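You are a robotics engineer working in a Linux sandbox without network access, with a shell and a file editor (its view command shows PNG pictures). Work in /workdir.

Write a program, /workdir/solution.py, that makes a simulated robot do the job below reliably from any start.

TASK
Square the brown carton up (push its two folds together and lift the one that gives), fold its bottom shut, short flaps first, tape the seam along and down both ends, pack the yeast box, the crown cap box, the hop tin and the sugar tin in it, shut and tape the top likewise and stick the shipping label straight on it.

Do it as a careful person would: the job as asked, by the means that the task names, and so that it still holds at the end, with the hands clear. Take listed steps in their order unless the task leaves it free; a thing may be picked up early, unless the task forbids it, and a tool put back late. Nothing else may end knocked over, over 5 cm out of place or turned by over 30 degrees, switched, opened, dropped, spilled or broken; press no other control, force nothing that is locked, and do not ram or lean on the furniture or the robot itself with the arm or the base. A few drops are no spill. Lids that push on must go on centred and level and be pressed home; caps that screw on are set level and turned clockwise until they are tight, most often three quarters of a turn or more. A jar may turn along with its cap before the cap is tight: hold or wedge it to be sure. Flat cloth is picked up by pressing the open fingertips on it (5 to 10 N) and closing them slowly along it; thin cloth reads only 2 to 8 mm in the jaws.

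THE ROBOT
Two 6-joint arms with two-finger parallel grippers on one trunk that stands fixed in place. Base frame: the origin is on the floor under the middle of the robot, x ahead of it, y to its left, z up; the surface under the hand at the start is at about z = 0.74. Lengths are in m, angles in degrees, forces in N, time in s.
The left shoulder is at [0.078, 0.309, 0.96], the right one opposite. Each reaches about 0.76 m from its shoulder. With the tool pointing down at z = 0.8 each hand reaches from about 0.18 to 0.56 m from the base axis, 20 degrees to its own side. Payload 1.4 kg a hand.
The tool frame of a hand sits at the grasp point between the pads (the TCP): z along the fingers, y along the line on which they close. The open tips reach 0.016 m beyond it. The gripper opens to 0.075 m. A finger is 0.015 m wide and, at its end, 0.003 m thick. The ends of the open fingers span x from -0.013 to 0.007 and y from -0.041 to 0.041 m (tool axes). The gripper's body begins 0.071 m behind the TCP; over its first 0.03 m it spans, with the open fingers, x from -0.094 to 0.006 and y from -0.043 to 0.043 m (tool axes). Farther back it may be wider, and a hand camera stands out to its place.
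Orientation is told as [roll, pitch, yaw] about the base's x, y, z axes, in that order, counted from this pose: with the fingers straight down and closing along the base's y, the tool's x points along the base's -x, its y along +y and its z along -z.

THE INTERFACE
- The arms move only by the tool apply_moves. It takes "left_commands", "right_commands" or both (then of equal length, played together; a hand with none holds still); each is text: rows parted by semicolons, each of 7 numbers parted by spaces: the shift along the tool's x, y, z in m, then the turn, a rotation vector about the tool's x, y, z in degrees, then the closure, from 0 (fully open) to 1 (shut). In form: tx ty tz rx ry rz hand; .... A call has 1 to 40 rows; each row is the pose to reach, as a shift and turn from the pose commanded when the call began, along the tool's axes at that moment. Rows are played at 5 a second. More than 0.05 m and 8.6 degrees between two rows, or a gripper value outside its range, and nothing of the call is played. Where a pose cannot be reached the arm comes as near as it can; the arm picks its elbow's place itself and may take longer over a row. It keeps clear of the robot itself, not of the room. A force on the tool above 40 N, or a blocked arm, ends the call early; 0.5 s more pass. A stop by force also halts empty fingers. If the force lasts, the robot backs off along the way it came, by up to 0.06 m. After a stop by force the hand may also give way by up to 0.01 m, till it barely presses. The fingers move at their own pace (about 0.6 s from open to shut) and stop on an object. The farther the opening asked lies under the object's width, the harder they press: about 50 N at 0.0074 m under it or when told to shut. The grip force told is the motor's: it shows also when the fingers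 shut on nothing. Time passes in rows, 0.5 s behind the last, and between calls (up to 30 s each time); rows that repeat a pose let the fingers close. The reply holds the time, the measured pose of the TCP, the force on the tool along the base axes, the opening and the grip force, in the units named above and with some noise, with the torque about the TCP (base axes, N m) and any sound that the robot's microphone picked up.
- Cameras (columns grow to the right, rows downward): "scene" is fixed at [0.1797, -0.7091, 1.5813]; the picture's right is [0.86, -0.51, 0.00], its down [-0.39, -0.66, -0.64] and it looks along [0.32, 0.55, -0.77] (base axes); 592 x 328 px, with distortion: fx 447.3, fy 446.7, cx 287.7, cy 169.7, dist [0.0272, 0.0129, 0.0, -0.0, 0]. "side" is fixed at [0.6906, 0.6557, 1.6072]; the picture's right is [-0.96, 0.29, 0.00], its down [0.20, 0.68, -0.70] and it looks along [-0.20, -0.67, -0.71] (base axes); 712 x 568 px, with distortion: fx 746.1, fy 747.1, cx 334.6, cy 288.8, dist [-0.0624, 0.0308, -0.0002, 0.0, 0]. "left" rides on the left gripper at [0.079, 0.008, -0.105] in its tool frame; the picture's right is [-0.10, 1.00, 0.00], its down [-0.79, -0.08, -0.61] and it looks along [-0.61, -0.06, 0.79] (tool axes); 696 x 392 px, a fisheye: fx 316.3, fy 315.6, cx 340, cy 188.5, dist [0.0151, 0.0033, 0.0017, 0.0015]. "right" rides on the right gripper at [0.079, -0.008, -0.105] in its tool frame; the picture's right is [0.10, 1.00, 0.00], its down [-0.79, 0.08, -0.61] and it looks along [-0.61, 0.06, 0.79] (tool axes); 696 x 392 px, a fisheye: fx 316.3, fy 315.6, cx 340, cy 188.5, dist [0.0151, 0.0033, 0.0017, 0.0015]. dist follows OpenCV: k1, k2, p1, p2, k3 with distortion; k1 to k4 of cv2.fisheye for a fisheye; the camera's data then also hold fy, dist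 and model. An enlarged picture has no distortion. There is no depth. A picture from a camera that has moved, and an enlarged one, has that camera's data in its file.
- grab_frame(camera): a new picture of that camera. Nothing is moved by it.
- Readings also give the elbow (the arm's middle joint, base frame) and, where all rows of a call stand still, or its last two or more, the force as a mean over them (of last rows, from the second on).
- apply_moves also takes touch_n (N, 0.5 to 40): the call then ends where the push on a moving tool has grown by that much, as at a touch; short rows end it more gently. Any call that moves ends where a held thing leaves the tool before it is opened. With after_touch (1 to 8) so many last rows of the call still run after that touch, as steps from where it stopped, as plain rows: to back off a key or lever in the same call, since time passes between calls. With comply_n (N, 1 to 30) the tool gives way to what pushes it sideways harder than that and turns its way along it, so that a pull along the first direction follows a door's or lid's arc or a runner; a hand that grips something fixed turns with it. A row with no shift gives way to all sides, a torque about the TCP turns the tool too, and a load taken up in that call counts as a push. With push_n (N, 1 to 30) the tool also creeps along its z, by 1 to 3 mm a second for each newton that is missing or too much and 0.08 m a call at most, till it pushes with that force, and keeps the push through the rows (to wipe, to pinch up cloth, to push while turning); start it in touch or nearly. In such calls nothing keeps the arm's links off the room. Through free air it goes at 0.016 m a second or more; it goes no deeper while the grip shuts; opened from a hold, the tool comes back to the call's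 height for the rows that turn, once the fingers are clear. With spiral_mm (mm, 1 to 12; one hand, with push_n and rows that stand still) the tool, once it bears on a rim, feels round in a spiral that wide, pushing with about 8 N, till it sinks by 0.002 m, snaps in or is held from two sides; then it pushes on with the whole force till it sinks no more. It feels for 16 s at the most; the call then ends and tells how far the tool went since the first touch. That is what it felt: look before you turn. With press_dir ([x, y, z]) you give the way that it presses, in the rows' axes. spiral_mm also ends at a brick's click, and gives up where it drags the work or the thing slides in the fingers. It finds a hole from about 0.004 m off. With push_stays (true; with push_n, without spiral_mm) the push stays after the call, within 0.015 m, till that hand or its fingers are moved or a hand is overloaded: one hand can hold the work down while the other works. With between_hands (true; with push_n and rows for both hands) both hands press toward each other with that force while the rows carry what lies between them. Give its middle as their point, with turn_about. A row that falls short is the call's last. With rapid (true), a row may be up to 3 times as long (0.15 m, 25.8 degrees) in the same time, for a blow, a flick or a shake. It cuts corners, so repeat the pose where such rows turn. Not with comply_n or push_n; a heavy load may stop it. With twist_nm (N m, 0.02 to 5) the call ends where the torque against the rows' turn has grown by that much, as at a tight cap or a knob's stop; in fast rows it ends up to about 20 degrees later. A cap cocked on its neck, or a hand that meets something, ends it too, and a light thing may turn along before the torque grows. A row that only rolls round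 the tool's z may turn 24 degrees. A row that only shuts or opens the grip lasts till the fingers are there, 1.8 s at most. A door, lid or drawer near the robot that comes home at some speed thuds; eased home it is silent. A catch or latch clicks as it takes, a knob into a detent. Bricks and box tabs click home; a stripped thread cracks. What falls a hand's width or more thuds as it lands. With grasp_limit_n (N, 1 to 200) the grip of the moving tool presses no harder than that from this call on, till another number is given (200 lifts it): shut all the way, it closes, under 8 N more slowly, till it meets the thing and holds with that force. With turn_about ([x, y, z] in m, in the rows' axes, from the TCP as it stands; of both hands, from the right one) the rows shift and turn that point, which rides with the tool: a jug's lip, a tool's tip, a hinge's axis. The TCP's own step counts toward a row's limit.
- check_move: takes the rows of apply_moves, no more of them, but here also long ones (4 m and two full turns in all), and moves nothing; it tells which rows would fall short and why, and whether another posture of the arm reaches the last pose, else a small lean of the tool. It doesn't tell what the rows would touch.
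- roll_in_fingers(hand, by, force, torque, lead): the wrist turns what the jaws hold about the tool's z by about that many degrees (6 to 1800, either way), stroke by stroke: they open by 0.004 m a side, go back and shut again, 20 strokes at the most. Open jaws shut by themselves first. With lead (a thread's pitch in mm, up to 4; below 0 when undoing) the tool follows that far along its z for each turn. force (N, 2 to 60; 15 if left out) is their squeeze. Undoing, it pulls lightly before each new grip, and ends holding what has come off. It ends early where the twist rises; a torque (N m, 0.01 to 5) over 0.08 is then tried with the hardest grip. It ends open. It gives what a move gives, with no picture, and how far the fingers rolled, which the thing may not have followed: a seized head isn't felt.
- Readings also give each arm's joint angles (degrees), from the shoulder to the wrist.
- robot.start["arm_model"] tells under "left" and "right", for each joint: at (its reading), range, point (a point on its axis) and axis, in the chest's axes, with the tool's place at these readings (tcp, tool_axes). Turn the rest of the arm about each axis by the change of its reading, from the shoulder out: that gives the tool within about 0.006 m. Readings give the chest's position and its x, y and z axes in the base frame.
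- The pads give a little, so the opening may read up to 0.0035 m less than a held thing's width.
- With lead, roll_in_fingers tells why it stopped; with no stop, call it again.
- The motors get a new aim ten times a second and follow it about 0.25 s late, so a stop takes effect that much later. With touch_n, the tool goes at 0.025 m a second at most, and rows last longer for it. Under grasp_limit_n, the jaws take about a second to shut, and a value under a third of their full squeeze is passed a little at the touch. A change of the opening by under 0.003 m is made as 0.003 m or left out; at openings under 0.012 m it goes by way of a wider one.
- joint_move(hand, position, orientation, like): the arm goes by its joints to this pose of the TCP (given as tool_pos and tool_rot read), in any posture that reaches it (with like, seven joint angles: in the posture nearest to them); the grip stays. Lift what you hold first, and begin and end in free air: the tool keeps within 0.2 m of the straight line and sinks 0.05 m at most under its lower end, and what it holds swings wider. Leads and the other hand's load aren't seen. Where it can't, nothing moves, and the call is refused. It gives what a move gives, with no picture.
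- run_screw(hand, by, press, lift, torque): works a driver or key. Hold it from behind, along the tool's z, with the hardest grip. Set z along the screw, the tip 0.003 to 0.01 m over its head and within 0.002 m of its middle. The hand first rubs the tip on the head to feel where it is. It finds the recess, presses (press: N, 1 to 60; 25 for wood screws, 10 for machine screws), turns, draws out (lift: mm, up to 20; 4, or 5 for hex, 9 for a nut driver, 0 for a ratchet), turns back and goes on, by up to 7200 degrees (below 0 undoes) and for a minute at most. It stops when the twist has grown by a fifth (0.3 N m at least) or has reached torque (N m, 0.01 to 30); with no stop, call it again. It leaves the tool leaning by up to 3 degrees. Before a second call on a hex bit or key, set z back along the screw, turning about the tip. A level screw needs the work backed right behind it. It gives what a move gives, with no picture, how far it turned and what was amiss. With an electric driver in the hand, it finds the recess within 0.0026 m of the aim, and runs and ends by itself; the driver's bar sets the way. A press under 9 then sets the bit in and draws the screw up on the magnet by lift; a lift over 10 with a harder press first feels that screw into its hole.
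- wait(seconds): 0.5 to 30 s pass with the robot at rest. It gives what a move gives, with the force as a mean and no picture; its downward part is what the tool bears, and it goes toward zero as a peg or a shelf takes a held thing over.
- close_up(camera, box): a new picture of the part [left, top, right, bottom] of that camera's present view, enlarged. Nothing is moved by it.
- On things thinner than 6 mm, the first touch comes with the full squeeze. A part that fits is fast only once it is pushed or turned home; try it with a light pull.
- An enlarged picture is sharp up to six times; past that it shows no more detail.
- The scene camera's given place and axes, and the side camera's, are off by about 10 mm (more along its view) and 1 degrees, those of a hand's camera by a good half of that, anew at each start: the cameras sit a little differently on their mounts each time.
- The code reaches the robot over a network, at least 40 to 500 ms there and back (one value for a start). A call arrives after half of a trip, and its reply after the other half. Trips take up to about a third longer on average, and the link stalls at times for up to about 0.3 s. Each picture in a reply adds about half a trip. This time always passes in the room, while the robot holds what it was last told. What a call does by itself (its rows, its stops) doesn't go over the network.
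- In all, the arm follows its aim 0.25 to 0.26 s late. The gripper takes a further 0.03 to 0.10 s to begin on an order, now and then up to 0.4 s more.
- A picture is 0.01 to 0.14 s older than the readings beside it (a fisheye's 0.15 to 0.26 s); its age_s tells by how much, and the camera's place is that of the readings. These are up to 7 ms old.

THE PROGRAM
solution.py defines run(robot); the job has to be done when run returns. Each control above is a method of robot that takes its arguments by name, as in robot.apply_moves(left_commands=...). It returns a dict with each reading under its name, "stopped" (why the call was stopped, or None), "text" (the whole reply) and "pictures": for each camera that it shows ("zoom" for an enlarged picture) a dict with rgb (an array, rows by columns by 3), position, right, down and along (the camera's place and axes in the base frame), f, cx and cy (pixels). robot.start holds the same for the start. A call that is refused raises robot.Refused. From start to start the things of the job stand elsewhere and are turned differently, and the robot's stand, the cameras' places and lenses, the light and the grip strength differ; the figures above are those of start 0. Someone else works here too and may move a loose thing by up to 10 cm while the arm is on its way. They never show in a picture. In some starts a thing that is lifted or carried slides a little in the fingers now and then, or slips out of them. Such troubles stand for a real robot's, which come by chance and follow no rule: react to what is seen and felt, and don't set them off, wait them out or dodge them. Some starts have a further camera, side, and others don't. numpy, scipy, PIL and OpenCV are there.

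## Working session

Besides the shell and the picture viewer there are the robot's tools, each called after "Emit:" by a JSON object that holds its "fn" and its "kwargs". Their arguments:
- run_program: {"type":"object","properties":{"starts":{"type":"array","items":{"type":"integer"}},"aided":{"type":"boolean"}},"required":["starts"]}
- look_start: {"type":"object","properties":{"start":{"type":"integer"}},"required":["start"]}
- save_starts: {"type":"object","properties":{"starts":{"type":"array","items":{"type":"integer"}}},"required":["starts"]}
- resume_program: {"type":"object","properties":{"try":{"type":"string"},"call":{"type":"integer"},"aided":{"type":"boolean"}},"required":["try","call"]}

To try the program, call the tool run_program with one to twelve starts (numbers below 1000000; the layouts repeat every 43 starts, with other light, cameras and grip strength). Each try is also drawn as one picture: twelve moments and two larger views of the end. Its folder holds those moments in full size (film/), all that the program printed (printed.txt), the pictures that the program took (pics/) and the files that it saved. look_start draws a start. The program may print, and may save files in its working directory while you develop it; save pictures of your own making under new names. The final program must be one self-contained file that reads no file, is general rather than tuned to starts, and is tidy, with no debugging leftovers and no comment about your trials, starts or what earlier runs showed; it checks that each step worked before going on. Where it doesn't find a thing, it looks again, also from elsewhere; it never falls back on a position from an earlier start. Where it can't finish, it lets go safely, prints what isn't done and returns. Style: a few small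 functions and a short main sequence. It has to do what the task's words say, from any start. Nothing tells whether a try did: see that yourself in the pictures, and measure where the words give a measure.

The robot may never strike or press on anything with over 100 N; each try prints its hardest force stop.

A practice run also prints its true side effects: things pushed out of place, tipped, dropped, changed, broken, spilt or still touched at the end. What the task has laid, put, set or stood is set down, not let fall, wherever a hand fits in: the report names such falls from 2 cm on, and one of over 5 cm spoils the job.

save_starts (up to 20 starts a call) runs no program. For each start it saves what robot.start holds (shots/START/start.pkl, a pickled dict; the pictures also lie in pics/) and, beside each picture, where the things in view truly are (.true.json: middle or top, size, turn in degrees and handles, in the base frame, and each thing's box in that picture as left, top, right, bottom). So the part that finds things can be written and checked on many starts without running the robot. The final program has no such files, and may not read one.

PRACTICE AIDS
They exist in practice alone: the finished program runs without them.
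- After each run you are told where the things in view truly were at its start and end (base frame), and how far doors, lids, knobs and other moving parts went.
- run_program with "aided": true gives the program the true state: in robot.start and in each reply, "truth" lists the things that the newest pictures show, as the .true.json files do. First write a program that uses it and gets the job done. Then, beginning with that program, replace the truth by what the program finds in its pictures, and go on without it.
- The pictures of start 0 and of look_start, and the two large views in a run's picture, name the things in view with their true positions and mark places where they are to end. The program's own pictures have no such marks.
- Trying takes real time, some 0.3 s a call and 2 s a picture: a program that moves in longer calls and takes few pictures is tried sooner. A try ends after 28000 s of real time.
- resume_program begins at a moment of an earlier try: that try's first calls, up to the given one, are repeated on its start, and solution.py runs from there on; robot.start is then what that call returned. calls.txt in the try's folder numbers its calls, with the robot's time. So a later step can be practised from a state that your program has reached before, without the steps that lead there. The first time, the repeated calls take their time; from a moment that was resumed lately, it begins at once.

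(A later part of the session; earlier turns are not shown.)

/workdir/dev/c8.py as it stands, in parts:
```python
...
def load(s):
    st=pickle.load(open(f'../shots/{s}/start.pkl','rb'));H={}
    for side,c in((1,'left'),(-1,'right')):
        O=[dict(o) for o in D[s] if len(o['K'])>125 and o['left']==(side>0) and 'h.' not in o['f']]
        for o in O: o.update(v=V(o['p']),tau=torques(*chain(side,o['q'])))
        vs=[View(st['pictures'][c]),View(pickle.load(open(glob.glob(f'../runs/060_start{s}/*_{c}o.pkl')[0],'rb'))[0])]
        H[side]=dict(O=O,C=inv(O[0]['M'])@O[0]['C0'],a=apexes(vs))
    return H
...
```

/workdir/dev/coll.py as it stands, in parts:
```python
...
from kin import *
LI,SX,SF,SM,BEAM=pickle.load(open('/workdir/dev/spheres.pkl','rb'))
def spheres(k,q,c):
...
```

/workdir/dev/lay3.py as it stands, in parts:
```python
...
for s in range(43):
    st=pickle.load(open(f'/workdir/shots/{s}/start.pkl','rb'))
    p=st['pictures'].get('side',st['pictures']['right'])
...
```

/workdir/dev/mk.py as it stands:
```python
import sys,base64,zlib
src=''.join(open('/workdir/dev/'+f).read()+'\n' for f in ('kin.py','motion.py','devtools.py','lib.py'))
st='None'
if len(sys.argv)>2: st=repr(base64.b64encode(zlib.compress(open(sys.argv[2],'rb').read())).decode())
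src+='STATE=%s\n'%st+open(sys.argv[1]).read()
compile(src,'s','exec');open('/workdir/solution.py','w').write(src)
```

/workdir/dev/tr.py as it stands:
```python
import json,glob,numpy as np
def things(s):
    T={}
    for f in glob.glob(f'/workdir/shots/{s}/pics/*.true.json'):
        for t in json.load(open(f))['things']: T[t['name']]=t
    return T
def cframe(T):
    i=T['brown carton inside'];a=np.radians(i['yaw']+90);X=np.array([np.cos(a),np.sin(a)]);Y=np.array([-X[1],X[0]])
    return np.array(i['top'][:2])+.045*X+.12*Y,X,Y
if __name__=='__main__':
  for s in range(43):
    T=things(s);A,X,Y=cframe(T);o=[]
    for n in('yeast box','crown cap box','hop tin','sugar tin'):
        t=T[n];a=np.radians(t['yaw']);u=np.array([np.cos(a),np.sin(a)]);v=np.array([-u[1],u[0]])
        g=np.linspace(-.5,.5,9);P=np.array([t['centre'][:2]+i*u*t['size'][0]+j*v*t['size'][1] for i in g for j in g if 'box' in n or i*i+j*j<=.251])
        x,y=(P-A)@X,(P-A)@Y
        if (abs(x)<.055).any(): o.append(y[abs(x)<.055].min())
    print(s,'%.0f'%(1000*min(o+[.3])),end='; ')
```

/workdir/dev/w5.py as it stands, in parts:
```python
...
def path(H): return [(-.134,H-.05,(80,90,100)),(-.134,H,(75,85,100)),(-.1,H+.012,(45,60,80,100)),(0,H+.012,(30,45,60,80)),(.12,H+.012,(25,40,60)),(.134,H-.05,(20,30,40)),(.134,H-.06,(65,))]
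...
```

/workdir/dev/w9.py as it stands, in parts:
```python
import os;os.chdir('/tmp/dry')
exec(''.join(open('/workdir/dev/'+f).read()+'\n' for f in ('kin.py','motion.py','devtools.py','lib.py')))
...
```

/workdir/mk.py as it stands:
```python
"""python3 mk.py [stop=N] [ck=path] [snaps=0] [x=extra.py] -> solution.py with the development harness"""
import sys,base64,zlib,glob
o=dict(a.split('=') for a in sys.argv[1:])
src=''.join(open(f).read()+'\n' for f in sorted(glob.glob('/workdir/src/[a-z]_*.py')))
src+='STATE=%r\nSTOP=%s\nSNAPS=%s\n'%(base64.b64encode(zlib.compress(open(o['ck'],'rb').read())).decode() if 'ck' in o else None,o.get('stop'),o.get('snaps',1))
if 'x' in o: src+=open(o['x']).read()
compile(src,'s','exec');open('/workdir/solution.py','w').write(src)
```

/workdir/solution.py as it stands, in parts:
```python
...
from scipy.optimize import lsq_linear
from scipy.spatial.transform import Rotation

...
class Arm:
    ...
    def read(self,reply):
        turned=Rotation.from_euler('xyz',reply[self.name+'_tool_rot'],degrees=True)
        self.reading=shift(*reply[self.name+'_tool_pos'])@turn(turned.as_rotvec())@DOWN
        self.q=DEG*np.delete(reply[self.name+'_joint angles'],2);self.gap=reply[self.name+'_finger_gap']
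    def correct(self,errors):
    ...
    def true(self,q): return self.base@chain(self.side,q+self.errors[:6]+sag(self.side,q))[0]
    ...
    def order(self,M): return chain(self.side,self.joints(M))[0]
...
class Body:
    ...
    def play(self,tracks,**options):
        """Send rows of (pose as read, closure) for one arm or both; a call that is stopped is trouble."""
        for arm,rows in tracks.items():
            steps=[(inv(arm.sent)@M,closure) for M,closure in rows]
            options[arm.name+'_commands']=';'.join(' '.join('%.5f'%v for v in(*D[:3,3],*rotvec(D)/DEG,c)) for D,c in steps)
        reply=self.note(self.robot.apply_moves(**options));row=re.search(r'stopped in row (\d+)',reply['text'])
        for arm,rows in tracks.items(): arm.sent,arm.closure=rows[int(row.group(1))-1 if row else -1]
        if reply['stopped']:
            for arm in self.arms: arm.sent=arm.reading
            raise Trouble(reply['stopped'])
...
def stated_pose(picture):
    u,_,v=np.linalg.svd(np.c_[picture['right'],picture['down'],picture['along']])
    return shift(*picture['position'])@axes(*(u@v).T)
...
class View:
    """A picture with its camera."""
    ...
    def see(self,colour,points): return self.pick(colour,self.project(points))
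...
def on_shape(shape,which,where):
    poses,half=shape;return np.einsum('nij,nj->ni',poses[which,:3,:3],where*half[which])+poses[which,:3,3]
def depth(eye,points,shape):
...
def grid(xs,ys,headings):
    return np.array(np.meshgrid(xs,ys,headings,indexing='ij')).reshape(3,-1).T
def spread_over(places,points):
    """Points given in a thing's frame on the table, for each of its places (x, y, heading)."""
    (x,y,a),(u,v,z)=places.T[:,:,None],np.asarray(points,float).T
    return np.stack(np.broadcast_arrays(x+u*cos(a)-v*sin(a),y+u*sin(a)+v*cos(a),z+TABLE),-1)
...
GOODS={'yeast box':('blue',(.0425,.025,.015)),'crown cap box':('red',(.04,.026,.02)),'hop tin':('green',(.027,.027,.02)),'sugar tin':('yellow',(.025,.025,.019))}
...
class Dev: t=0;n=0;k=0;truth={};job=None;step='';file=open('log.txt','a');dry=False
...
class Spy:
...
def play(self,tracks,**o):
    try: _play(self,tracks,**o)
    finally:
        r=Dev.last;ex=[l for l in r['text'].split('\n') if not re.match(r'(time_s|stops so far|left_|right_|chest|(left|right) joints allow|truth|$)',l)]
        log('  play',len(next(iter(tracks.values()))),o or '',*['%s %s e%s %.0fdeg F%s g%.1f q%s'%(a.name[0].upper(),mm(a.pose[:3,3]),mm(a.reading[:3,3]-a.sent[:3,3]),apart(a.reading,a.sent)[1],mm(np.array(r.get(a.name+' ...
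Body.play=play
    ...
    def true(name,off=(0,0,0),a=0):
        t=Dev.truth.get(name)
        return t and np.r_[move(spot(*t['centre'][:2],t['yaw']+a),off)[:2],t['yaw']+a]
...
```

```bash
cd /workdir/dev; for f in e32 e21 e22 e34 e35 devtools; do echo "#### $f"; cat $f.py; done
```

```text
#### e32
def run(robot):
    B=begin(robot,STATE);L,R=B.L,B.R;H=.1055;SHOW[:]=[];F=square(boxlong(.435,.02,165),165)
    def gun(s,z,phi,fs=0,fz=0): return carrying(R,F@gunpose(s,z,phi),GRIPB,F[:3,:3]@(fs,0,fz))
    tell(F);B.go({R:gun(-.15,H-.06,85)},v=.05)
    B.go({R:gun(-.125,H-.06,85)},v=.05,hold=1);s=tell(F)[0,3]
    for i,f in enumerate((2,3,4,5,6,8)):
        B.go({R:gun(s,H-.06+.004*i,85,f,0)},v=.06,hold=2);tell(F)
    for z in(-.03,-.02,-.01,0):
        B.go({R:gun(s,H+z,85,8,0)},v=.05,hold=1);tell(F)
    B.go({R:[gun(s,H,83),gun(s-.005,H+.02,80)]},v=.08,hold=1);tell(F)
    B.go({R:[gun(-.115,H+.02,80),gun(-.115,H,80)]},v=.08,hold=1);z=tell(F)[2,3]
    for i,f in enumerate((2,3,4,5,6,8)):
        B.go({R:gun(-.11+.01*i,z,80,1,-f)},v=.06,hold=2);tell(F)
    P=tip((.0,-.068,H),leaning(8,-18,180))
    B.go({L:[L.pose,shifted(L.pose,(-.01,.01,.02))]},v=.08);B.go({L:(F@shifted(P,(.06,-.02,.03)),1)})
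    B.go({L:[F@shifted(P,(0,0,.02)),F@P,loaded(L,F@P,(0,0,-14))]},v=.1,hold=1);tell(F)
    B.go({R:[gun(.03,z,55,1,-8),gun(.11,z,40,1,-8)]},v=.06,hold=1);tell(F)
    checkpoint('a',F=F)
    B.go({R:[gun(.115,z,38),gun(.15,z+.003,35),gun(.15,z-.025,35)]},v=.08,hold=1);tell(F)
    B.go({R:gun(.125,z-.025,35)},v=.05,hold=1);s=tell(F)[0,3]
    for i,f in enumerate((3,5,7,9)):
        B.go({R:gun(s,z-.03-.008*i,35,-f,0),L:loaded(L,F@P,F[:3,:3]@(max(0,f-4),0,-18))},v=.06,hold=2);tell(F)
    B.go({R:gun(s,z-.07,35,-9,0)},v=.04,hold=2);tell(F)
    for phi in(44,52,60):
        B.go({R:gun(s,z-.07,phi,-8,-1)},v=.04,hold=2);tell(F)
    B.go({R:[gun(.145,z-.07,55),gun(.18,H+.04,55)],L:loaded(L,F@P,(0,0,-15))},v=.1);tell(F)
    B.go({R:[carrying(R,F@T((0,.16,0),np.eye(3))@gunpose(.1,H+.06,55),GRIPB)]});tell(F)
    B.go({L:[L.pose,shifted(L.pose,(0,.02,.05))]})
    B.go({L:[(F@tip((.14,-.03,H+.06),leaning(30,-10,180)),0)]},hold=1);snap('left');rest(L)
    G=gunframe0=T((.291,-.371,.769),rot('z',62))@T((.141,-.046,0),np.eye(3))
    B.go({R:carrying(R,T((.42,-.22,.95),between(G,F@gunpose(0,0,55),.5)[:3,:3]),GRIPB)});lay_gun(G);rest(R)
    checkpoint('b',F=F)
    o=[tip((x,-.05,.86),rot('z',a)@rot('y',-l)@rot('z',y)@R0) for x in(.64,) for a in(0,30,60) for l in(20,30,40) for y in(-110,-90,90,110)]
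    M=max([M for M in o if ease(R,[M])>4],key=lambda M:at(M,CAM['right'][0])[0]);log(ease(R,[M]),at(M,CAM['right'][0]))
    B.go({R:[(shifted(M,(-.1,-.1,.1)),0),M]},hold=1);snap('right')
#### e21
def run(robot):
    B=begin(robot,STATE);L,R=B.L,B.R;SHOW[:]=['brown carton inside','brown carton']
    B.go({L:[shifted(L.cmd,(0,.15,.02))]})
    a=68;push=12;shut={L:.15,R:1}
    P0=square(B.F,0)@T((0,0,.138),np.eye(3));P1=T((.46,.0,.74+.124),rot('y',90))
    def ways(Ps,off=0,f=0):
        return {h:[(loaded(h,P@tip((0,h.side*(.089+off),0),side_grip(h.side,65,a),(0,0,.016)),P[:3,:3]@(0,-h.side*f,0)),shut[h]) for P in Ps] for h in(B.L,B.R)}
    B.go(ways([P0],.07));B.go(ways([P0],.02));B.go(ways([P0]),v=.06);B.go(ways([P0],0,push),v=.06,hold=1)
    Ps=clear([between(P0,P1,t) for t in np.linspace(0,1,7)],np.eye(4),[(x,0,z) for x in(-.124,.124) for z in(-.138,.051)],.015)
    def rel():
        t=truth(snap('side'));w=[np.array(t['brown carton %s wall'%n]['centre']) for n in('back','left','right') if 'brown carton %s wall'%n in t];c=np.array(t['brown carton']['centre'])
        log('  rel front wall to R tip',(c-where(R))*1000,'apart',np.linalg.norm(where(L)-where(R)),w)
    rel();B.go(ways(Ps[:1],0,push),v=.1,hold=1);rel();B.took(robot.wait(seconds=4));rel()
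    for P in Ps[1:]: B.go(ways([P],0,push),v=.1,w=25,hold=1);rel()
    B.go(ways([P1],0,push),v=.05,hold=1);rel()
    B.go(ways([P1]),v=.06);B.go(ways([P1],.05),v=.1);rel()
    checkpoint('a')
#### e22
def run(robot):
    B=begin(robot,STATE);L,R=B.L,B.R;SHOW[:]=['brown carton inside','yeast box','crown cap box','hop tin','sugar tin']
    S=T((.509,.001,.864),rot('y',-90));E=T((.39,.04,.74),rot('z',90));G=tip((.03,-.087,.16),rot('y',22)@R0)
    B.go({R:T((.3,-.33,.97),rot('y',-25)@R0),L:[shifted(L.cmd,(-.1,.03,.06))]})
    B.go({L:[T((.27,.1,1.0),rot('y',-50)@R0),(S@shifted(G,(.025,0,.045)),.3)]},hold=1);snap('side')
    B.go({L:S@G},v=.1,hold=1);B.go({L:(None,1)},hold=2);snap('side')
    C=[(x,y,z) for x in(-.124,.124) for y in(-.089,.089) for z in(0,.189)]
    Ms=clear([between(S@G,E@G,t) for t in np.linspace(0,1,13)],G,C,.02)
    B.go({L:Ms[:7]},v=.12,w=30);snap('side')
    B.go({L:Ms[7:]},v=.12,w=30,hold=1);snap('side')
    B.go({L:E@G},v=.05,hold=1);B.go({L:[(None,.4),(None,.4),E@shifted(G,(.02,0,.06))]})
    B.go({L:T((.36,.3,.99),rot('y',-15)@R0)})
    checkpoint('a');park(L,'hop tin',(.54,.42),-45)
    for n,slot,th,off in(('crown cap box',(.042,.034),5,-.022),('yeast box',(.042,-.034),5,-.022),('hop tin',(-.04,.034),-22,0),('sugar tin',(-.04,-.034),-22,0)):
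        F=square(boxframe()@spin(90),90);pack(L,n,F,slot,th,off)
    checkpoint('b')
#### e34
def run(robot):
    B=begin(robot,STATE);L,R=B.L,B.R;SHOW[:]=['shipping label','label feeder'];H=.1055
    Lb=T((.665,-.28,.815),rot('z',0));G=tip((-.04,0,0),flat(28,90))
    def look(c,cam='side'): zoom(cam,c,.11);log(*extra(B.last))
    B.go({R:[(Lb@shifted(G,(-.1,0,.08)),.55),Lb@shifted(G,(-.04,0,.0))]},hold=1);snap('right')
    B.go({R:Lb@G},v=.05,hold=1);look(at(Lb,(-.03,0,0)))
    B.go({R:(None,1)},hold=3);look(at(Lb,(-.03,0,0)))
    B.go({R:Lb@shifted(G,(-.02,0,.012))},v=.03,hold=1);look(at(Lb,(-.03,0,0)))
    B.go({R:Lb@shifted(G,(-.06,0,.06))},v=.05,hold=1);look(at(Lb,(-.06,0,.04)));snap('right')
    F=square(boxlong(.435,.02,165),165);D=F@T((0,-.044,H),rot('z',180))
    B.go({R:[Lb@shifted(G,(-.1,.05,.14)),D@shifted(G,(0,0,.10))]},hold=1);look(at(D,(0,0,.07)));snap('right')
    checkpoint('a',F=F)
#### e35
def run(robot):
    B=begin(robot,STATE);L,R=B.L,B.R;SHOW[:]=['shipping label'];H=.1055;F=B.F
    def look(cam='side'): zoom(cam,at(D,(0,0,.02)),.11);log(at(np.linalg.inv(D),where(R)),*extra(B.last))
    D=F@T((0,-.044,H),rot('z',180));P=lambda x,z:D@tip((x,0,z),flat(28,90))
    B.go({L:T((.35,.45,.98),rot('y',-20)@R0)})
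    B.go({R:P(-.02,.08)},hold=1);look()
    B.go({R:P(-.02,.05)},v=.04,hold=1);look()
    B.go({R:[P(-.03,.035),P(-.038,.012)]},v=.04,hold=1);look()
    B.go({R:P(-.038,-.005)},v=.04,hold=2);look()
    B.go({R:[P(-.038,.012),(P(-.038,.016),.85)]},v=.04,hold=3);look()
    B.go({R:P(-.07,.025)},v=.03,hold=1);look()
    B.go({R:P(-.09,.07)},v=.08,hold=1);look()
    Q=lambda x,z,f=0:loaded(R,D@tip((x,0,z),rot('z',55)@rot('y',-10)@R0),(0,0,-f))
    B.go({R:[(Q(.02,.06),1),Q(.02,.02)]});B.go({R:[Q(.02,0),Q(.02,0,8)]},v=.05,hold=2);look()
    B.go({R:[Q(.02,0),Q(.02,.02),Q(-.04,.03),Q(-.04,0),Q(-.04,0,8)]},v=.08,hold=2);look()
    B.go({R:[Q(-.04,0),Q(-.04,.06)]});rest(R);look()
    checkpoint('a')
#### devtools
import pickle,base64,zlib,time
from PIL import Image
np.set_printoptions(precision=3,suppress=True,linewidth=200)
_log=open('log.txt','a');B=None;_t0=time.time()
def log(*a):
    _log.write(('[%d %.0fs] '%(B.robot._n-1+getattr(B,'base',0) if B else 0,B.t if B else 0))+' '.join(str(x) for x in a)+'\n');_log.flush()
def extra(r):
    return [l for l in r['text'].split('\n') if not re.match(r'(time_s|stops so far|left_|right_|chest|(left|right) joints allow|truth)',l)]
def truth(r): return {t['name']:t for t in r.get('truth',[])}
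def show(r,tag=''):
    o=[]
    for n,t in truth(r).items():
        if 'now' in t and (abs(t['now'])>1 or 'wall' in n): o.append('%s %.1f'%(''.join(w[0] for w in n.split()[2:])+('' if 'wall' in n else ''),t['now']))
        elif n in SHOW: o.append('%s %s y%s t%s'%(n,t.get('centre',t.get('top')),t['yaw'],t.get('tilt')))
    log('  ',tag,'; '.join(sorted(o)))
_k=[0];SHOW=["brown carton"]
def snap(cam='side',box=None,tag=''):
    r=B.robot.close_up(camera=cam,box=[int(x) for x in box]) if box is not None else B.robot.grab_frame(camera=cam)
    p=r['pictures']['zoom' if box is not None else cam]
    _k[0]+=1;n='s%02d_%s%s'%(_k[0],cam,tag);Image.fromarray(p['rgb']).save(n+'.png');show(r,n)
    pickle.dump((p,r.get('truth'),B.L.q,B.R.q,B.L.pose,B.R.pose),open(n+'.pkl','wb'))
    return r
def zoom(cam,c,rad,tag=''):
    p=B.cams[cam];d=np.asarray(c)-p['position'];z=d@p['along']
    u=p['cx']+p['f']*(d@p['right'])/z;v=p['cy']+p['f']*(d@p['down'])/z;k=p['f']*rad/z
    H,W=p['shape'][:2]
    return snap(cam,[max(0,u-k),max(0,v-k*H/W),min(W,u+k),min(H,v+k*H/W)],tag)
def checkpoint(name,**kw):
    B.took(B.robot.wait(seconds=.5));B.__dict__.update(kw)
    d={k:v for k,v in B.__dict__.items() if k not in('robot','last','L','R')};d.update(kw);d['base']=B.robot._n-1+getattr(B,'base',0)
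    hs=[dict(h.__dict__,kin=h.kin.__dict__) for h in(B.L,B.R)]
    pickle.dump((d,hs),open('ck_%s.pkl'%name,'wb'));log('CHECKPOINT',name)
def begin(robot,state=None):
    global B
    if state is None:
        B=Body(robot);B.cams={k:dict({a:b for a,b in p.items() if a!='rgb'},shape=p['rgb'].shape) for k,p in robot.start['pictures'].items()}
    else:
        d,hs=pickle.loads(zlib.decompress(base64.b64decode(state)))
        B=Body.__new__(Body);B.__dict__.update(d);B.robot=robot
        for n,x in zip('LR',hs):
            h=Hand.__new__(Hand);h.__dict__.update(x);h.kin=Kin.__new__(Kin);h.kin.__dict__.update(x['kin']);setattr(B,n,h)
        old=[h.pose[:3,3] for h in(B.L,B.R)];B.took(robot.start if 'left_tool_pos' in robot.start and robot.start['time_s'] else robot.wait(seconds=.5));log('RESUMED',*[x for h,o in zip((B.L,B.R),old) for x in((h.pose[:3,3]-o)*1000,h.gap)])
    return B
CAM={'left':(np.array([.079,.008,-.105]),np.array([[-.10,1,0],[-.79,-.08,-.61],[-.61,-.06,.79]]).T),'right':(np.array([.079,-.008,-.105]),np.array([[.10,1,0],[-.79,.08,-.61],[-.61,.06,.79]]).T)}
def proj(p,X):
    d=np.atleast_2d(X)-p['position'];x,y,z=d@p['right'],d@p['down'],d@p['along'];k=p.get('dist',[0]*5)
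    if p.get('model')=='fisheye':
        r=np.hypot(x,y)+1e-12;t=np.arctan2(r,z);s=t*(1+k[0]*t**2+k[1]*t**4+k[2]*t**6+k[3]*t**8)/r
    else:
        r2=(x*x+y*y)/z**2;s=(1+k[0]*r2+k[1]*r2**2)/z
    return np.c_[p['cx']+p['f']*s*x,p['cy']+p.get('fy',p['f'])*s*y]
def hzoom(h,c,rad,tag=''):
    p=snap(h.name)['pictures'][h.name];u,v=proj(p,c)[0];k=p['f']*rad/np.linalg.norm(np.array(c)-p['position']);H,W=p['rgb'].shape[:2]
    return snap(h.name,[max(0,u-k),max(0,v-k*H/W),min(W,u+k),min(H,v+k*H/W)],'z'+tag)
def tip(p,M,o=(0,0,.016)): return T(np.array(p)-M@o,M)
def where(h,o=(0,0,.016)): return h.pose[:3,3]+h.pose[:3,:3]@o
def carton(cam='scene'):
    """true frame of the flat carton: origin under the middle of the front wall, x to the top flaps, y to fold A"""
    t=truth(snap(cam))['brown carton'];return T((*t['centre'][:2],.74),rot('z',t['yaw']+90))
def at(F,p): return F[:3,:3]@np.asarray(p,float)+F[:3,3]
def clear(Ms,grip,pts,gap):
    """raise each pose till the held thing's points are gap above the table"""
    return [shifted(M,(0,0,max(0,.74+gap-min(at(M@np.linalg.inv(grip),p)[2] for p in pts)))) for M in Ms]
FLAT=[(x,y,0) for x in(-.1355,.1355) for y in(.12,-.29)]
def boxframe(cam='side'):
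    """true frame of the upright box: origin on the table under its middle, y along the long walls"""
    t={}
    for c in(cam,'scene','left','right'):
        t.update(truth(snap(c) if c==cam else B.robot.grab_frame(camera=c)))
        if 'brown carton inside' in t: break
    i=t['brown carton inside'];F=T((*i['top'][:2],.74),rot('z',i['yaw']+90));log('box',F[:3,3],i['yaw']+90);return F
DRY=False
def boxlong(*guess):
    "true frame of the standing box, x along the long walls"
    if DRY and guess: return T((*guess[:2],.74),rot('z',guess[2]))
    t={}
    for c in('side','scene','left','right'):
        t.update(truth(B.robot.grab_frame(camera=c)))
        P=[[t[k]['centre'][:2] for k in('brown carton %s wall'%n,'brown carton %s top flap'%n) if k in t] for n in('left','right')]
        if all(P): break
    a,b=np.array(P[0][0]),np.array(P[1][0]);F=T((*(a+b)/2,.74),rot('z',np.degrees(np.arctan2(*(a-b)[::-1]))));log('box',F[:3,3],np.degrees(np.arctan2(*(a-b)[::-1])).round());return F
def tell(F,c=None,cam='side'):
    L,R=B.L,B.R;G=np.linalg.inv(F)@R.pose@np.linalg.inv(GRIPB);heard=extra(B.last);t=truth(zoom(cam,at(F,c),.11) if c else B.robot.grab_frame(camera='side'))
    g=t.get('red tape gun');b=t.get('brown carton');mm=lambda v:' '.join('%d'%x for x in v*1000)
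    log('roller',mm(G[:3,3]),'phi %.0f'%np.degrees(np.arctan2(-G[2,0],-G[0,0])),'axis',G[[0,2],2].round(2),'true',g and mm(at(np.linalg.inv(F),g['centre'])+G[:3,:3]@(.141,-.046,0)),'box',b and mm(at(np.linalg.inv(F),b['centre'])[:2]),b and b['yaw'],'L',mm(at(np.linalg.inv(F),where(L))),'F',mm(F[:3,:3].T@R.force/1000),*heard);return G
```

```bash
cd /workdir; cat > dry.py <<'E'
"""kinematic dry run of solution.py: python3 dry.py START[,START..|all] [v] [look]"""
import sys,pickle,os,re,numpy as np
sys.path.insert(0,'/workdir/dev')
import tr
LI,SX,SF,SM,BEAM=pickle.load(open('/workdir/dev/spheres.pkl','rb'))
os.makedirs('/tmp/dry',exist_ok=True);os.chdir('/tmp/dry')
SRC=compile(open('/workdir/solution.py').read(),'/workdir/solution.py','exec')
ALL=pickle.load(open('/workdir/layouts.pkl','rb'))
def one(start):
    open('log.txt','w').close();N={'__name__':'sol'};exec(SRC,N);Dev=N['Dev'];Dev.dry=True
    chain,solve,inv,shift,turn,DEG,unit,spot,move,apart=(N[k] for k in 'chain solve inv shift turn DEG unit spot move apart'.split())
    st=pickle.load(open(f'/workdir/shots/{start}/start.pkl','rb'));W=ALL[start];out={}
    def warn(kind,value,*more):
        k=(Dev.step,kind)
        if k not in out or value<out[k][0]: out[k]=(value,'#%d'%(Dev.n+1),*more)
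    def spheres(side,q,c):
        M,P,A=chain(side,q);F=[];T=lambda p,R:np.r_[np.c_[R,p],[[0,0,0,1]]]
        for i in(1,2):
            x=unit(P[i+1]-P[i]);F.append(T(P[i],np.c_[x,A[1],np.cross(x,A[1])]))
        F+=[T(P[4],np.c_[A[4],A[1],np.cross(A[4],A[1])]),T(P[5],np.c_[A[4],np.cross(A[5],A[4]),A[5]]),M]
        F=np.array(F)[LI];x=SX[:,:3]+(1-c)*SF[:,None]*(0,.0375,0)
        return np.einsum('nij,nj->ni',F[:,:3,:3],x)+F[:,:3,3]
    class Fake:
        class Refused(Exception): pass
        start=st;t=0
        def __init__(s): s.m={n:[N['Arm'](n,k,st).reading,0] for n,k in(('left',1),('right',-1))}
        def reply(s):
            r=dict(text='',stopped=None,time_s=s.t)
            for n,(M,g) in s.m.items():
                q=solve(1 if n=='left' else -1,M)
                r.update({n+'_tool_pos':M[:3,3],n+'_tool_rot':N['Rotation'].from_matrix((M@N['DOWN'])[:3,:3]).as_euler('xyz',degrees=True),n+'_joint angles':np.insert(q/DEG,2,0),n+'_contact_force':[0,0,0],n+'_finger_gap':max(.003,.075*(1-g))})
            return r
        def apply_moves(s,**kw):
            Q={}
            for n,side in(('left',1),('right',-1)):
                c,g=s.m[n];Q[n]=[spheres(side,solve(side,c),g)];was=c
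                for x in kw.get(n+'_commands','').split(';'):
                    if not x: continue
                    x=np.array(x.split(),float);M=c@shift(*x[:3])@turn(x[3:6]*DEG);q=solve(side,M);d=apart(was,M);was=M
                    if d[0]>.05 or d[1]>8.6: warn(n+' ROW TOO LONG',-1,d)
                    e=np.minimum(q-N['LIMITS'][:,0],N['LIMITS'][:,1]-q)/DEG
                    if e.min()<0: warn(n+' limit',round(e.min()),'j%d'%(e.argmin()+1))
                    if apart(chain(side,q)[0],M)[0]>.002: warn(n+' TOO FAR',-1)
                    Q[n].append(spheres(side,q,x[6]));s.m[n]=[M,x[6]]
            rows=max(map(len,Q.values()))-1
            for i in range(1,rows+1):
                P={n:Q[n][min(i,len(Q[n])-1)] for n in Q}
                g=np.linalg.norm(P['left'][:,None]-P['right'][None],axis=2)-SX[:,3][:,None]-SX[:,3]-SM
                if g.min()<.015: warn('arms',round(g.min()*1000),i,tuple(map(int,np.unravel_index(g.argmin(),g.shape))))
                for n,a in P.items():
                    if len(Q[n])==1: continue
                    b=(np.linalg.norm(np.maximum(np.c_[a[:,0]-.173,a[:,2]-.852],0),axis=1)-SX[:,3])[3:].min();t=(a[:,2]-SX[:,3]-.74)[:20].min()
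                    if b<.01: warn(n+' beam',round(b*1000),i)
                    if t<.008: warn(n+' table',round(t*1000),i)
                    for name,(poses,half) in N['obstacles'](Dev.job,W).items():
                        d=np.abs(np.einsum('nmi,mij->nmj',a[:,None]-poses[:,:3,3],poses[:,:3,:3]))-half
                        d=(np.linalg.norm(np.maximum(d,0),axis=2)+np.minimum(d.max(2),0)-SX[:,3:4])[SF==0]
                        if d.min()<.002: warn(n+' '+name,round(d.min()*1000),i,tuple(map(int,np.unravel_index(d.argmin(),d.shape))))
            s.t+=rows/5+.7;return s.reply()
        def wait(s,seconds): s.t+=seconds;return s.reply()
        def joint_move(s,hand,position,orientation,like=None):
            s.m[hand][0]=shift(*position)@turn(N['Rotation'].from_euler('xyz',orientation,degrees=True).as_rotvec())@N['DOWN'];s.t+=2;return s.reply()
        def grab_frame(s,camera): s.t+=.4;return dict(text='',pictures={camera:st['pictures'][camera]})
    joints=N['Arm'].joints;order=N['Arm'].order
    def checked(arm,M):
        d=apart(arm.true(joints(arm,M)),M)
        if d[0]>.002 or d[1]>3: warn(arm.name+' clamp',-round(d[1]),'%dmm'%(d[0]*1000),M[:3,3].round(2),(joints(arm,M)/DEG).round().astype(int))
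        return order(arm,M)
    N['Arm'].order=checked
    exec(open('/workdir/stubs.py').read(),dict(N=N,W=W,warn=warn,np=np,LOOK='look' in sys.argv))
    f=Fake();N['run'](f)
    print('start %d: %d calls %.0f s'%(start,Dev.n,f.t),'' if 'v' in sys.argv else '| '.join('%s %s %s'%(*k,v[0]) for k,v in out.items()))
    if 'v' in sys.argv:
        for k,v in out.items(): print('  ',*k,*v)
if __name__=='__main__':
    import warnings;warnings.simplefilter('ignore')
    for s in range(43) if sys.argv[1]=='all' else map(int,sys.argv[1].split(',')): one(s)
E
cat > stubs.py <<'E'
N['need']=lambda c,w:None
N['obstacles']=lambda job,W:{}
if not LOOK:
    class V:
        def __init__(s,picture,pose,arm=None,q=None): s.pose,s.arm,s.q=pose,arm,q
    N['View']=V
    N.update(find_flat=lambda v:W['flat'],calibrate=lambda j,v,p:(p,1),table_edges=lambda v:W['edges'],find_good=lambda v,n,near=None:W[n] if near is None else near,
        find_gun=lambda v,near=None:W['gun'] if near is None else near,find_label=lambda v,near=None:W['label'] if near is None else near)
E
cd dev; python3 - <<'E'
import tr,json,glob,numpy as np
for s in (0,5,12):
    T=tr.things(s);print(s,{k:(v.get('centre',v.get('top')),v.get('yaw'),v.get('size')) for k,v in T.items() if 'flap' not in k and 'wall' not in k})
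import collections
print(collections.Counter(k for s in range(43) for k in tr.things(s)))
E
```

```text
0 {'brown carton': ([0.428, -0.136, 0.742], -75.0, [0.24, 0.101, 0.004]), 'yeast box': ([0.403, 0.096, 0.755], 109.0, [0.085, 0.05, 0.03]), 'brown carton inside': ([0.385, -0.147, 0.828], -75.0, [0.228, 0.158]), 'crown cap box': ([0.374, 0.231, 0.76], 2.0, [0.08, 0.052, 0.04]), 'hop tin': ([0.513, 0.078, 0.76], -151.0, [0.054, 0.054, 0.04]), 'sugar tin': ([0.54, 0.176, 0.759], 166.0, [0.05, 0.05, 0.038]), 'shipping label': ([0.676, -0.417, 0.815], -71.0, [0.076, 0.114, 0.0])}
5 {'brown carton': ([0.48, -0.025, 0.742], -90.0, [0.24, 0.101, 0.004]), 'yeast box': ([0.635, 0.355, 0.755], -146.0, [0.085, 0.05, 0.03]), 'brown carton inside': ([0.435, -0.025, 0.828], -90.0, [0.228, 0.158]), 'crown cap box': ([0.475, 0.292, 0.76], 67.0, [0.08, 0.052, 0.04]), 'hop tin': ([0.674, 0.058, 0.76], -66.0, [0.054, 0.054, 0.04]), 'sugar tin': ([0.636, 0.208, 0.759], 87.0, [0.05, 0.05, 0.038]), 'shipping label': ([0.665, -0.38, 0.815], -90.0, [0.076, 0.114, 0.0])}
12 {'brown carton': ([0.48, 0.075, 0.742], -90.0, [0.24, 0.101, 0.004]), 'yeast box': ([0.378, 0.305, 0.755], -171.0, [0.085, 0.05, 0.03]), 'brown carton inside': ([0.435, 0.075, 0.828], -90.0, [0.228, 0.158]), 'crown cap box': ([0.385, 0.469, 0.76], -155.0, [0.08, 0.052, 0.04]), 'hop tin': ([0.682, 0.282, 0.76], -85.0, [0.054, 0.054, 0.04]), 'sugar tin': ([0.568, 0.294, 0.759], 86.0, [0.05, 0.05, 0.038]), 'shipping label': ([0.665, -0.28, 0.815], -90.0, [0.076, 0.114, 0.0])}
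Counter({'yeast box': 43, 'brown carton inside': 43, 'crown cap box': 43, 'hop tin': 43, 'sugar tin': 43, 'shipping label': 43, 'brown carton back bottom flap': 42, 'brown carton': 41, 'brown carton back wall': 41, 'brown carton front bottom flap': 40, 'brown carton left wall': 39, 'brown carton right bottom flap': 39, 'brown carton left bottom flap': 38, 'brown carton right wall': 35, 'brown carton front top flap': 30, 'brown carton left top flap': 28, 'brown carton back top flap': 25, 'brown carton right top flap': 7, 'red tape gun': 5, 'spacer tube': 5, 'cheek panel': 4, 'roller washer': 3})
```

```bash
cd /workdir; python3 mk.py; cat > dev/mklay.py <<'E'
import pickle,os,sys,json,glob
sys.path.insert(0,'/workdir/dev');import tr
os.chdir('/tmp/dry');exec(open('/workdir/solution.py').read())
ALL={}
for s in range(43):
    st=pickle.load(open(f'/workdir/shots/{s}/start.pkl','rb'));T=tr.things(s);W={}
    A,X,Y=tr.cframe(T);W['flat']=np.r_[A-.205*Y,T['brown carton inside']['yaw']+90]
    for n in GOODS: W[n]=np.r_[T[n]['centre'][:2],T[n]['yaw']]
    W['label']=np.r_[T['shipping label']['centre'][:2],T['shipping label']['yaw']+90]
    V=[View(p,stated_pose(p)) for k,p in st['pictures'].items() if k in('scene','side')]
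    xs,ys=np.arange(.1,.7,.005),np.arange(-.5,.7,.005);P=spread_over(grid(xs,ys,0),[(0,0,0)])[:,0].reshape(len(xs),len(ys),3)
    b=V[[k for k in st['pictures'] if k in('scene','side')].index('side')].see('table',P)>.8;b2=V[[k for k in st['pictures'] if k in('scene','side')].index('scene')].see('table',P)>.8
    x0=xs[np.argmax((b|b2)[:,ys<.3].mean(1)>.3)];y0=ys[::-1][np.argmax(b[xs>.35].mean(0)[::-1]>.3)]
    g=T.get('red tape gun');print(s,'%.3f %.3f'%(x0,y0),g and g['centre'][:2],W['flat'],W['label'],end=' | ' if s%2==0 else '\n')
    x0=round(x0/.05)*.05;y0=round((y0-.02)/.05)*.05+.02;W['edges']=x0,y0;W['gun']=np.r_[move(spot(x0+.2,y0-.97,5),(.141,-.046,0))[:2],5];ALL[s]=W
pickle.dump(ALL,open('/workdir/layouts.pkl','wb'))
E
python3 dev/mklay.py; python3 dry.py 12 v look; cat /tmp/dry/log.txt | tail -4 | cut -c1-200
```

```text
0 0.195 0.320 None [ 0.45  -0.217 15.   ] [ 0.676 -0.417 19.   ] | 1 0.230 0.530 None [  0.468  -0.107 -12.   ] [  0.676  -0.269 -23.   ]
2 0.185 0.520 None [ 0.483 -0.005 -9.   ] [  0.602  -0.32  -34.   ] | 3 0.145 0.570 None [ 0.33 -0.01  0.  ] [ 0.515 -0.28   0.   ]
4 0.245 0.455 [0.449, -0.498] [ 0.462 -0.166 22.   ] [  0.67   -0.387 -23.   ] | 5 0.285 0.455 None [ 0.48 -0.11  0.  ] [ 0.665 -0.38   0.   ]
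6 0.315 0.555 None [ 0.449  0.006 -5.   ] [  0.796  -0.194 -21.   ] | 7 0.180 0.500 None [ 0.458 -0.068 -7.   ] [ 0.677 -0.335 35.   ]
8 0.170 0.510 [0.399, -0.448] [ 0.38 -0.06  0.  ] [ 0.565 -0.33   0.   ] | 9 0.295 0.510 None [  0.447  -0.085 -10.   ] [ 0.709 -0.298 -1.   ]
10 0.185 0.450 None [ 0.372 -0.118 -9.   ] [ 0.641 -0.322 -5.   ] | 11 0.225 0.360 None [ 0.43 -0.11  0.  ] [ 0.615 -0.38   0.   ]
12 0.300 0.520 None [ 0.48 -0.01  0.  ] [ 0.665 -0.28   0.   ] | 13 0.160 0.420 None [ 0.341 -0.064  6.   ] [ 0.548 -0.447  3.   ]
14 0.290 0.505 None [ 0.469 -0.072 31.   ] [ 0.716 -0.347 30.   ] | 15 0.245 0.515 [0.449, -0.448] [ 0.47 -0.08  0.  ] [  0.648  -0.332 -30.   ]
16 0.230 0.450 None [ 0.409  0.008 21.   ] [  0.636  -0.381 -10.   ] | 17 0.100 0.425 None [ 0.5   -0.065 -3.   ] [ 0.686 -0.395 27.   ]
18 0.180 0.410 None [ 0.369 -0.162 12.   ] [ 0.675 -0.421 20.   ] | 19 0.230 0.415 None [  0.452  -0.16  -14.   ] [ 0.653 -0.437 19.   ]
20 0.305 0.515 None [ 0.467 -0.067 11.   ] [ 0.716 -0.36  37.   ] | 21 0.185 0.380 None [ 0.354 -0.139  6.   ] [  0.655  -0.464 -12.   ]
22 0.205 0.500 None [ 0.38 -0.06  0.  ] [ 0.565 -0.33   0.   ] | 23 0.225 0.520 None [  0.387  -0.048 -12.   ] [ 0.646 -0.356 16.   ]
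24 0.235 0.370 None [ 0.443 -0.201 -9.   ] [ 0.651 -0.48  -8.   ] | 25 0.170 0.380 None [ 0.418 -0.209 -7.   ] [  0.607  -0.429 -25.   ]
26 0.245 0.520 None [ 0.406 -0.121  6.   ] [  0.669  -0.254 -20.   ] | 27 0.285 0.410 None [ 0.48 -0.16  0.  ] [ 0.665 -0.43   0.   ]
28 0.340 0.390 None [  0.483  -0.171 -10.   ] [  0.671  -0.38  -22.   ] | 29 0.240 0.495 None [  0.44   -0.084 -34.   ] [ 0.681 -0.274 20.   ]
30 0.130 0.500 None [ 0.33 -0.06  0.  ] [ 0.515 -0.33   0.   ] | 31 0.240 0.385 None [ 0.435 -0.123 21.   ] [  0.728  -0.316 -16.   ]
32 0.180 0.455 None [ 0.361 -0.055 20.   ] [  0.642  -0.249 -27.   ] | 33 0.190 0.545 [0.399, -0.448] [ 0.372 -0.071  0.   ] [  0.602  -0.272 -31.   ]
34 0.200 0.525 [0.399, -0.448] [ 0.417 -0.01   2.   ] [  0.658  -0.247 -21.   ] | 35 0.285 0.435 None [ 0.521 -0.097  7.   ] [  0.682  -0.348 -12.   ]
36 0.250 0.325 None [ 0.399 -0.304  6.   ] [ 0.615 -0.48   0.   ] | 37 0.250 0.590 None [ 0.478  0.087 -5.   ] [ 0.735 -0.247 38.   ]
38 0.200 0.505 None [ 0.38 -0.06  0.  ] [ 0.565 -0.33   0.   ] | 39 0.200 0.320 None [ 0.411 -0.056  3.   ] [ 0.658 -0.27  22.   ]
40 0.190 0.445 None [ 0.441 -0.075 12.   ] [ 0.643 -0.37  28.   ] | 41 0.195 0.405 None [ 0.38 -0.16  0.  ] [ 0.565 -0.43   0.   ]
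42 0.240 0.360 None [ 0.372 -0.182 -7.   ] [ 0.69  -0.413 21.   ] | start 12: 26 calls 25 s 
[25 23s] ERR
[25 23s] edges 0.28500000000000014 0.570000000000001
[26 25s] CHECKPOINT 00_survey 26
[26 25s] DONE
```

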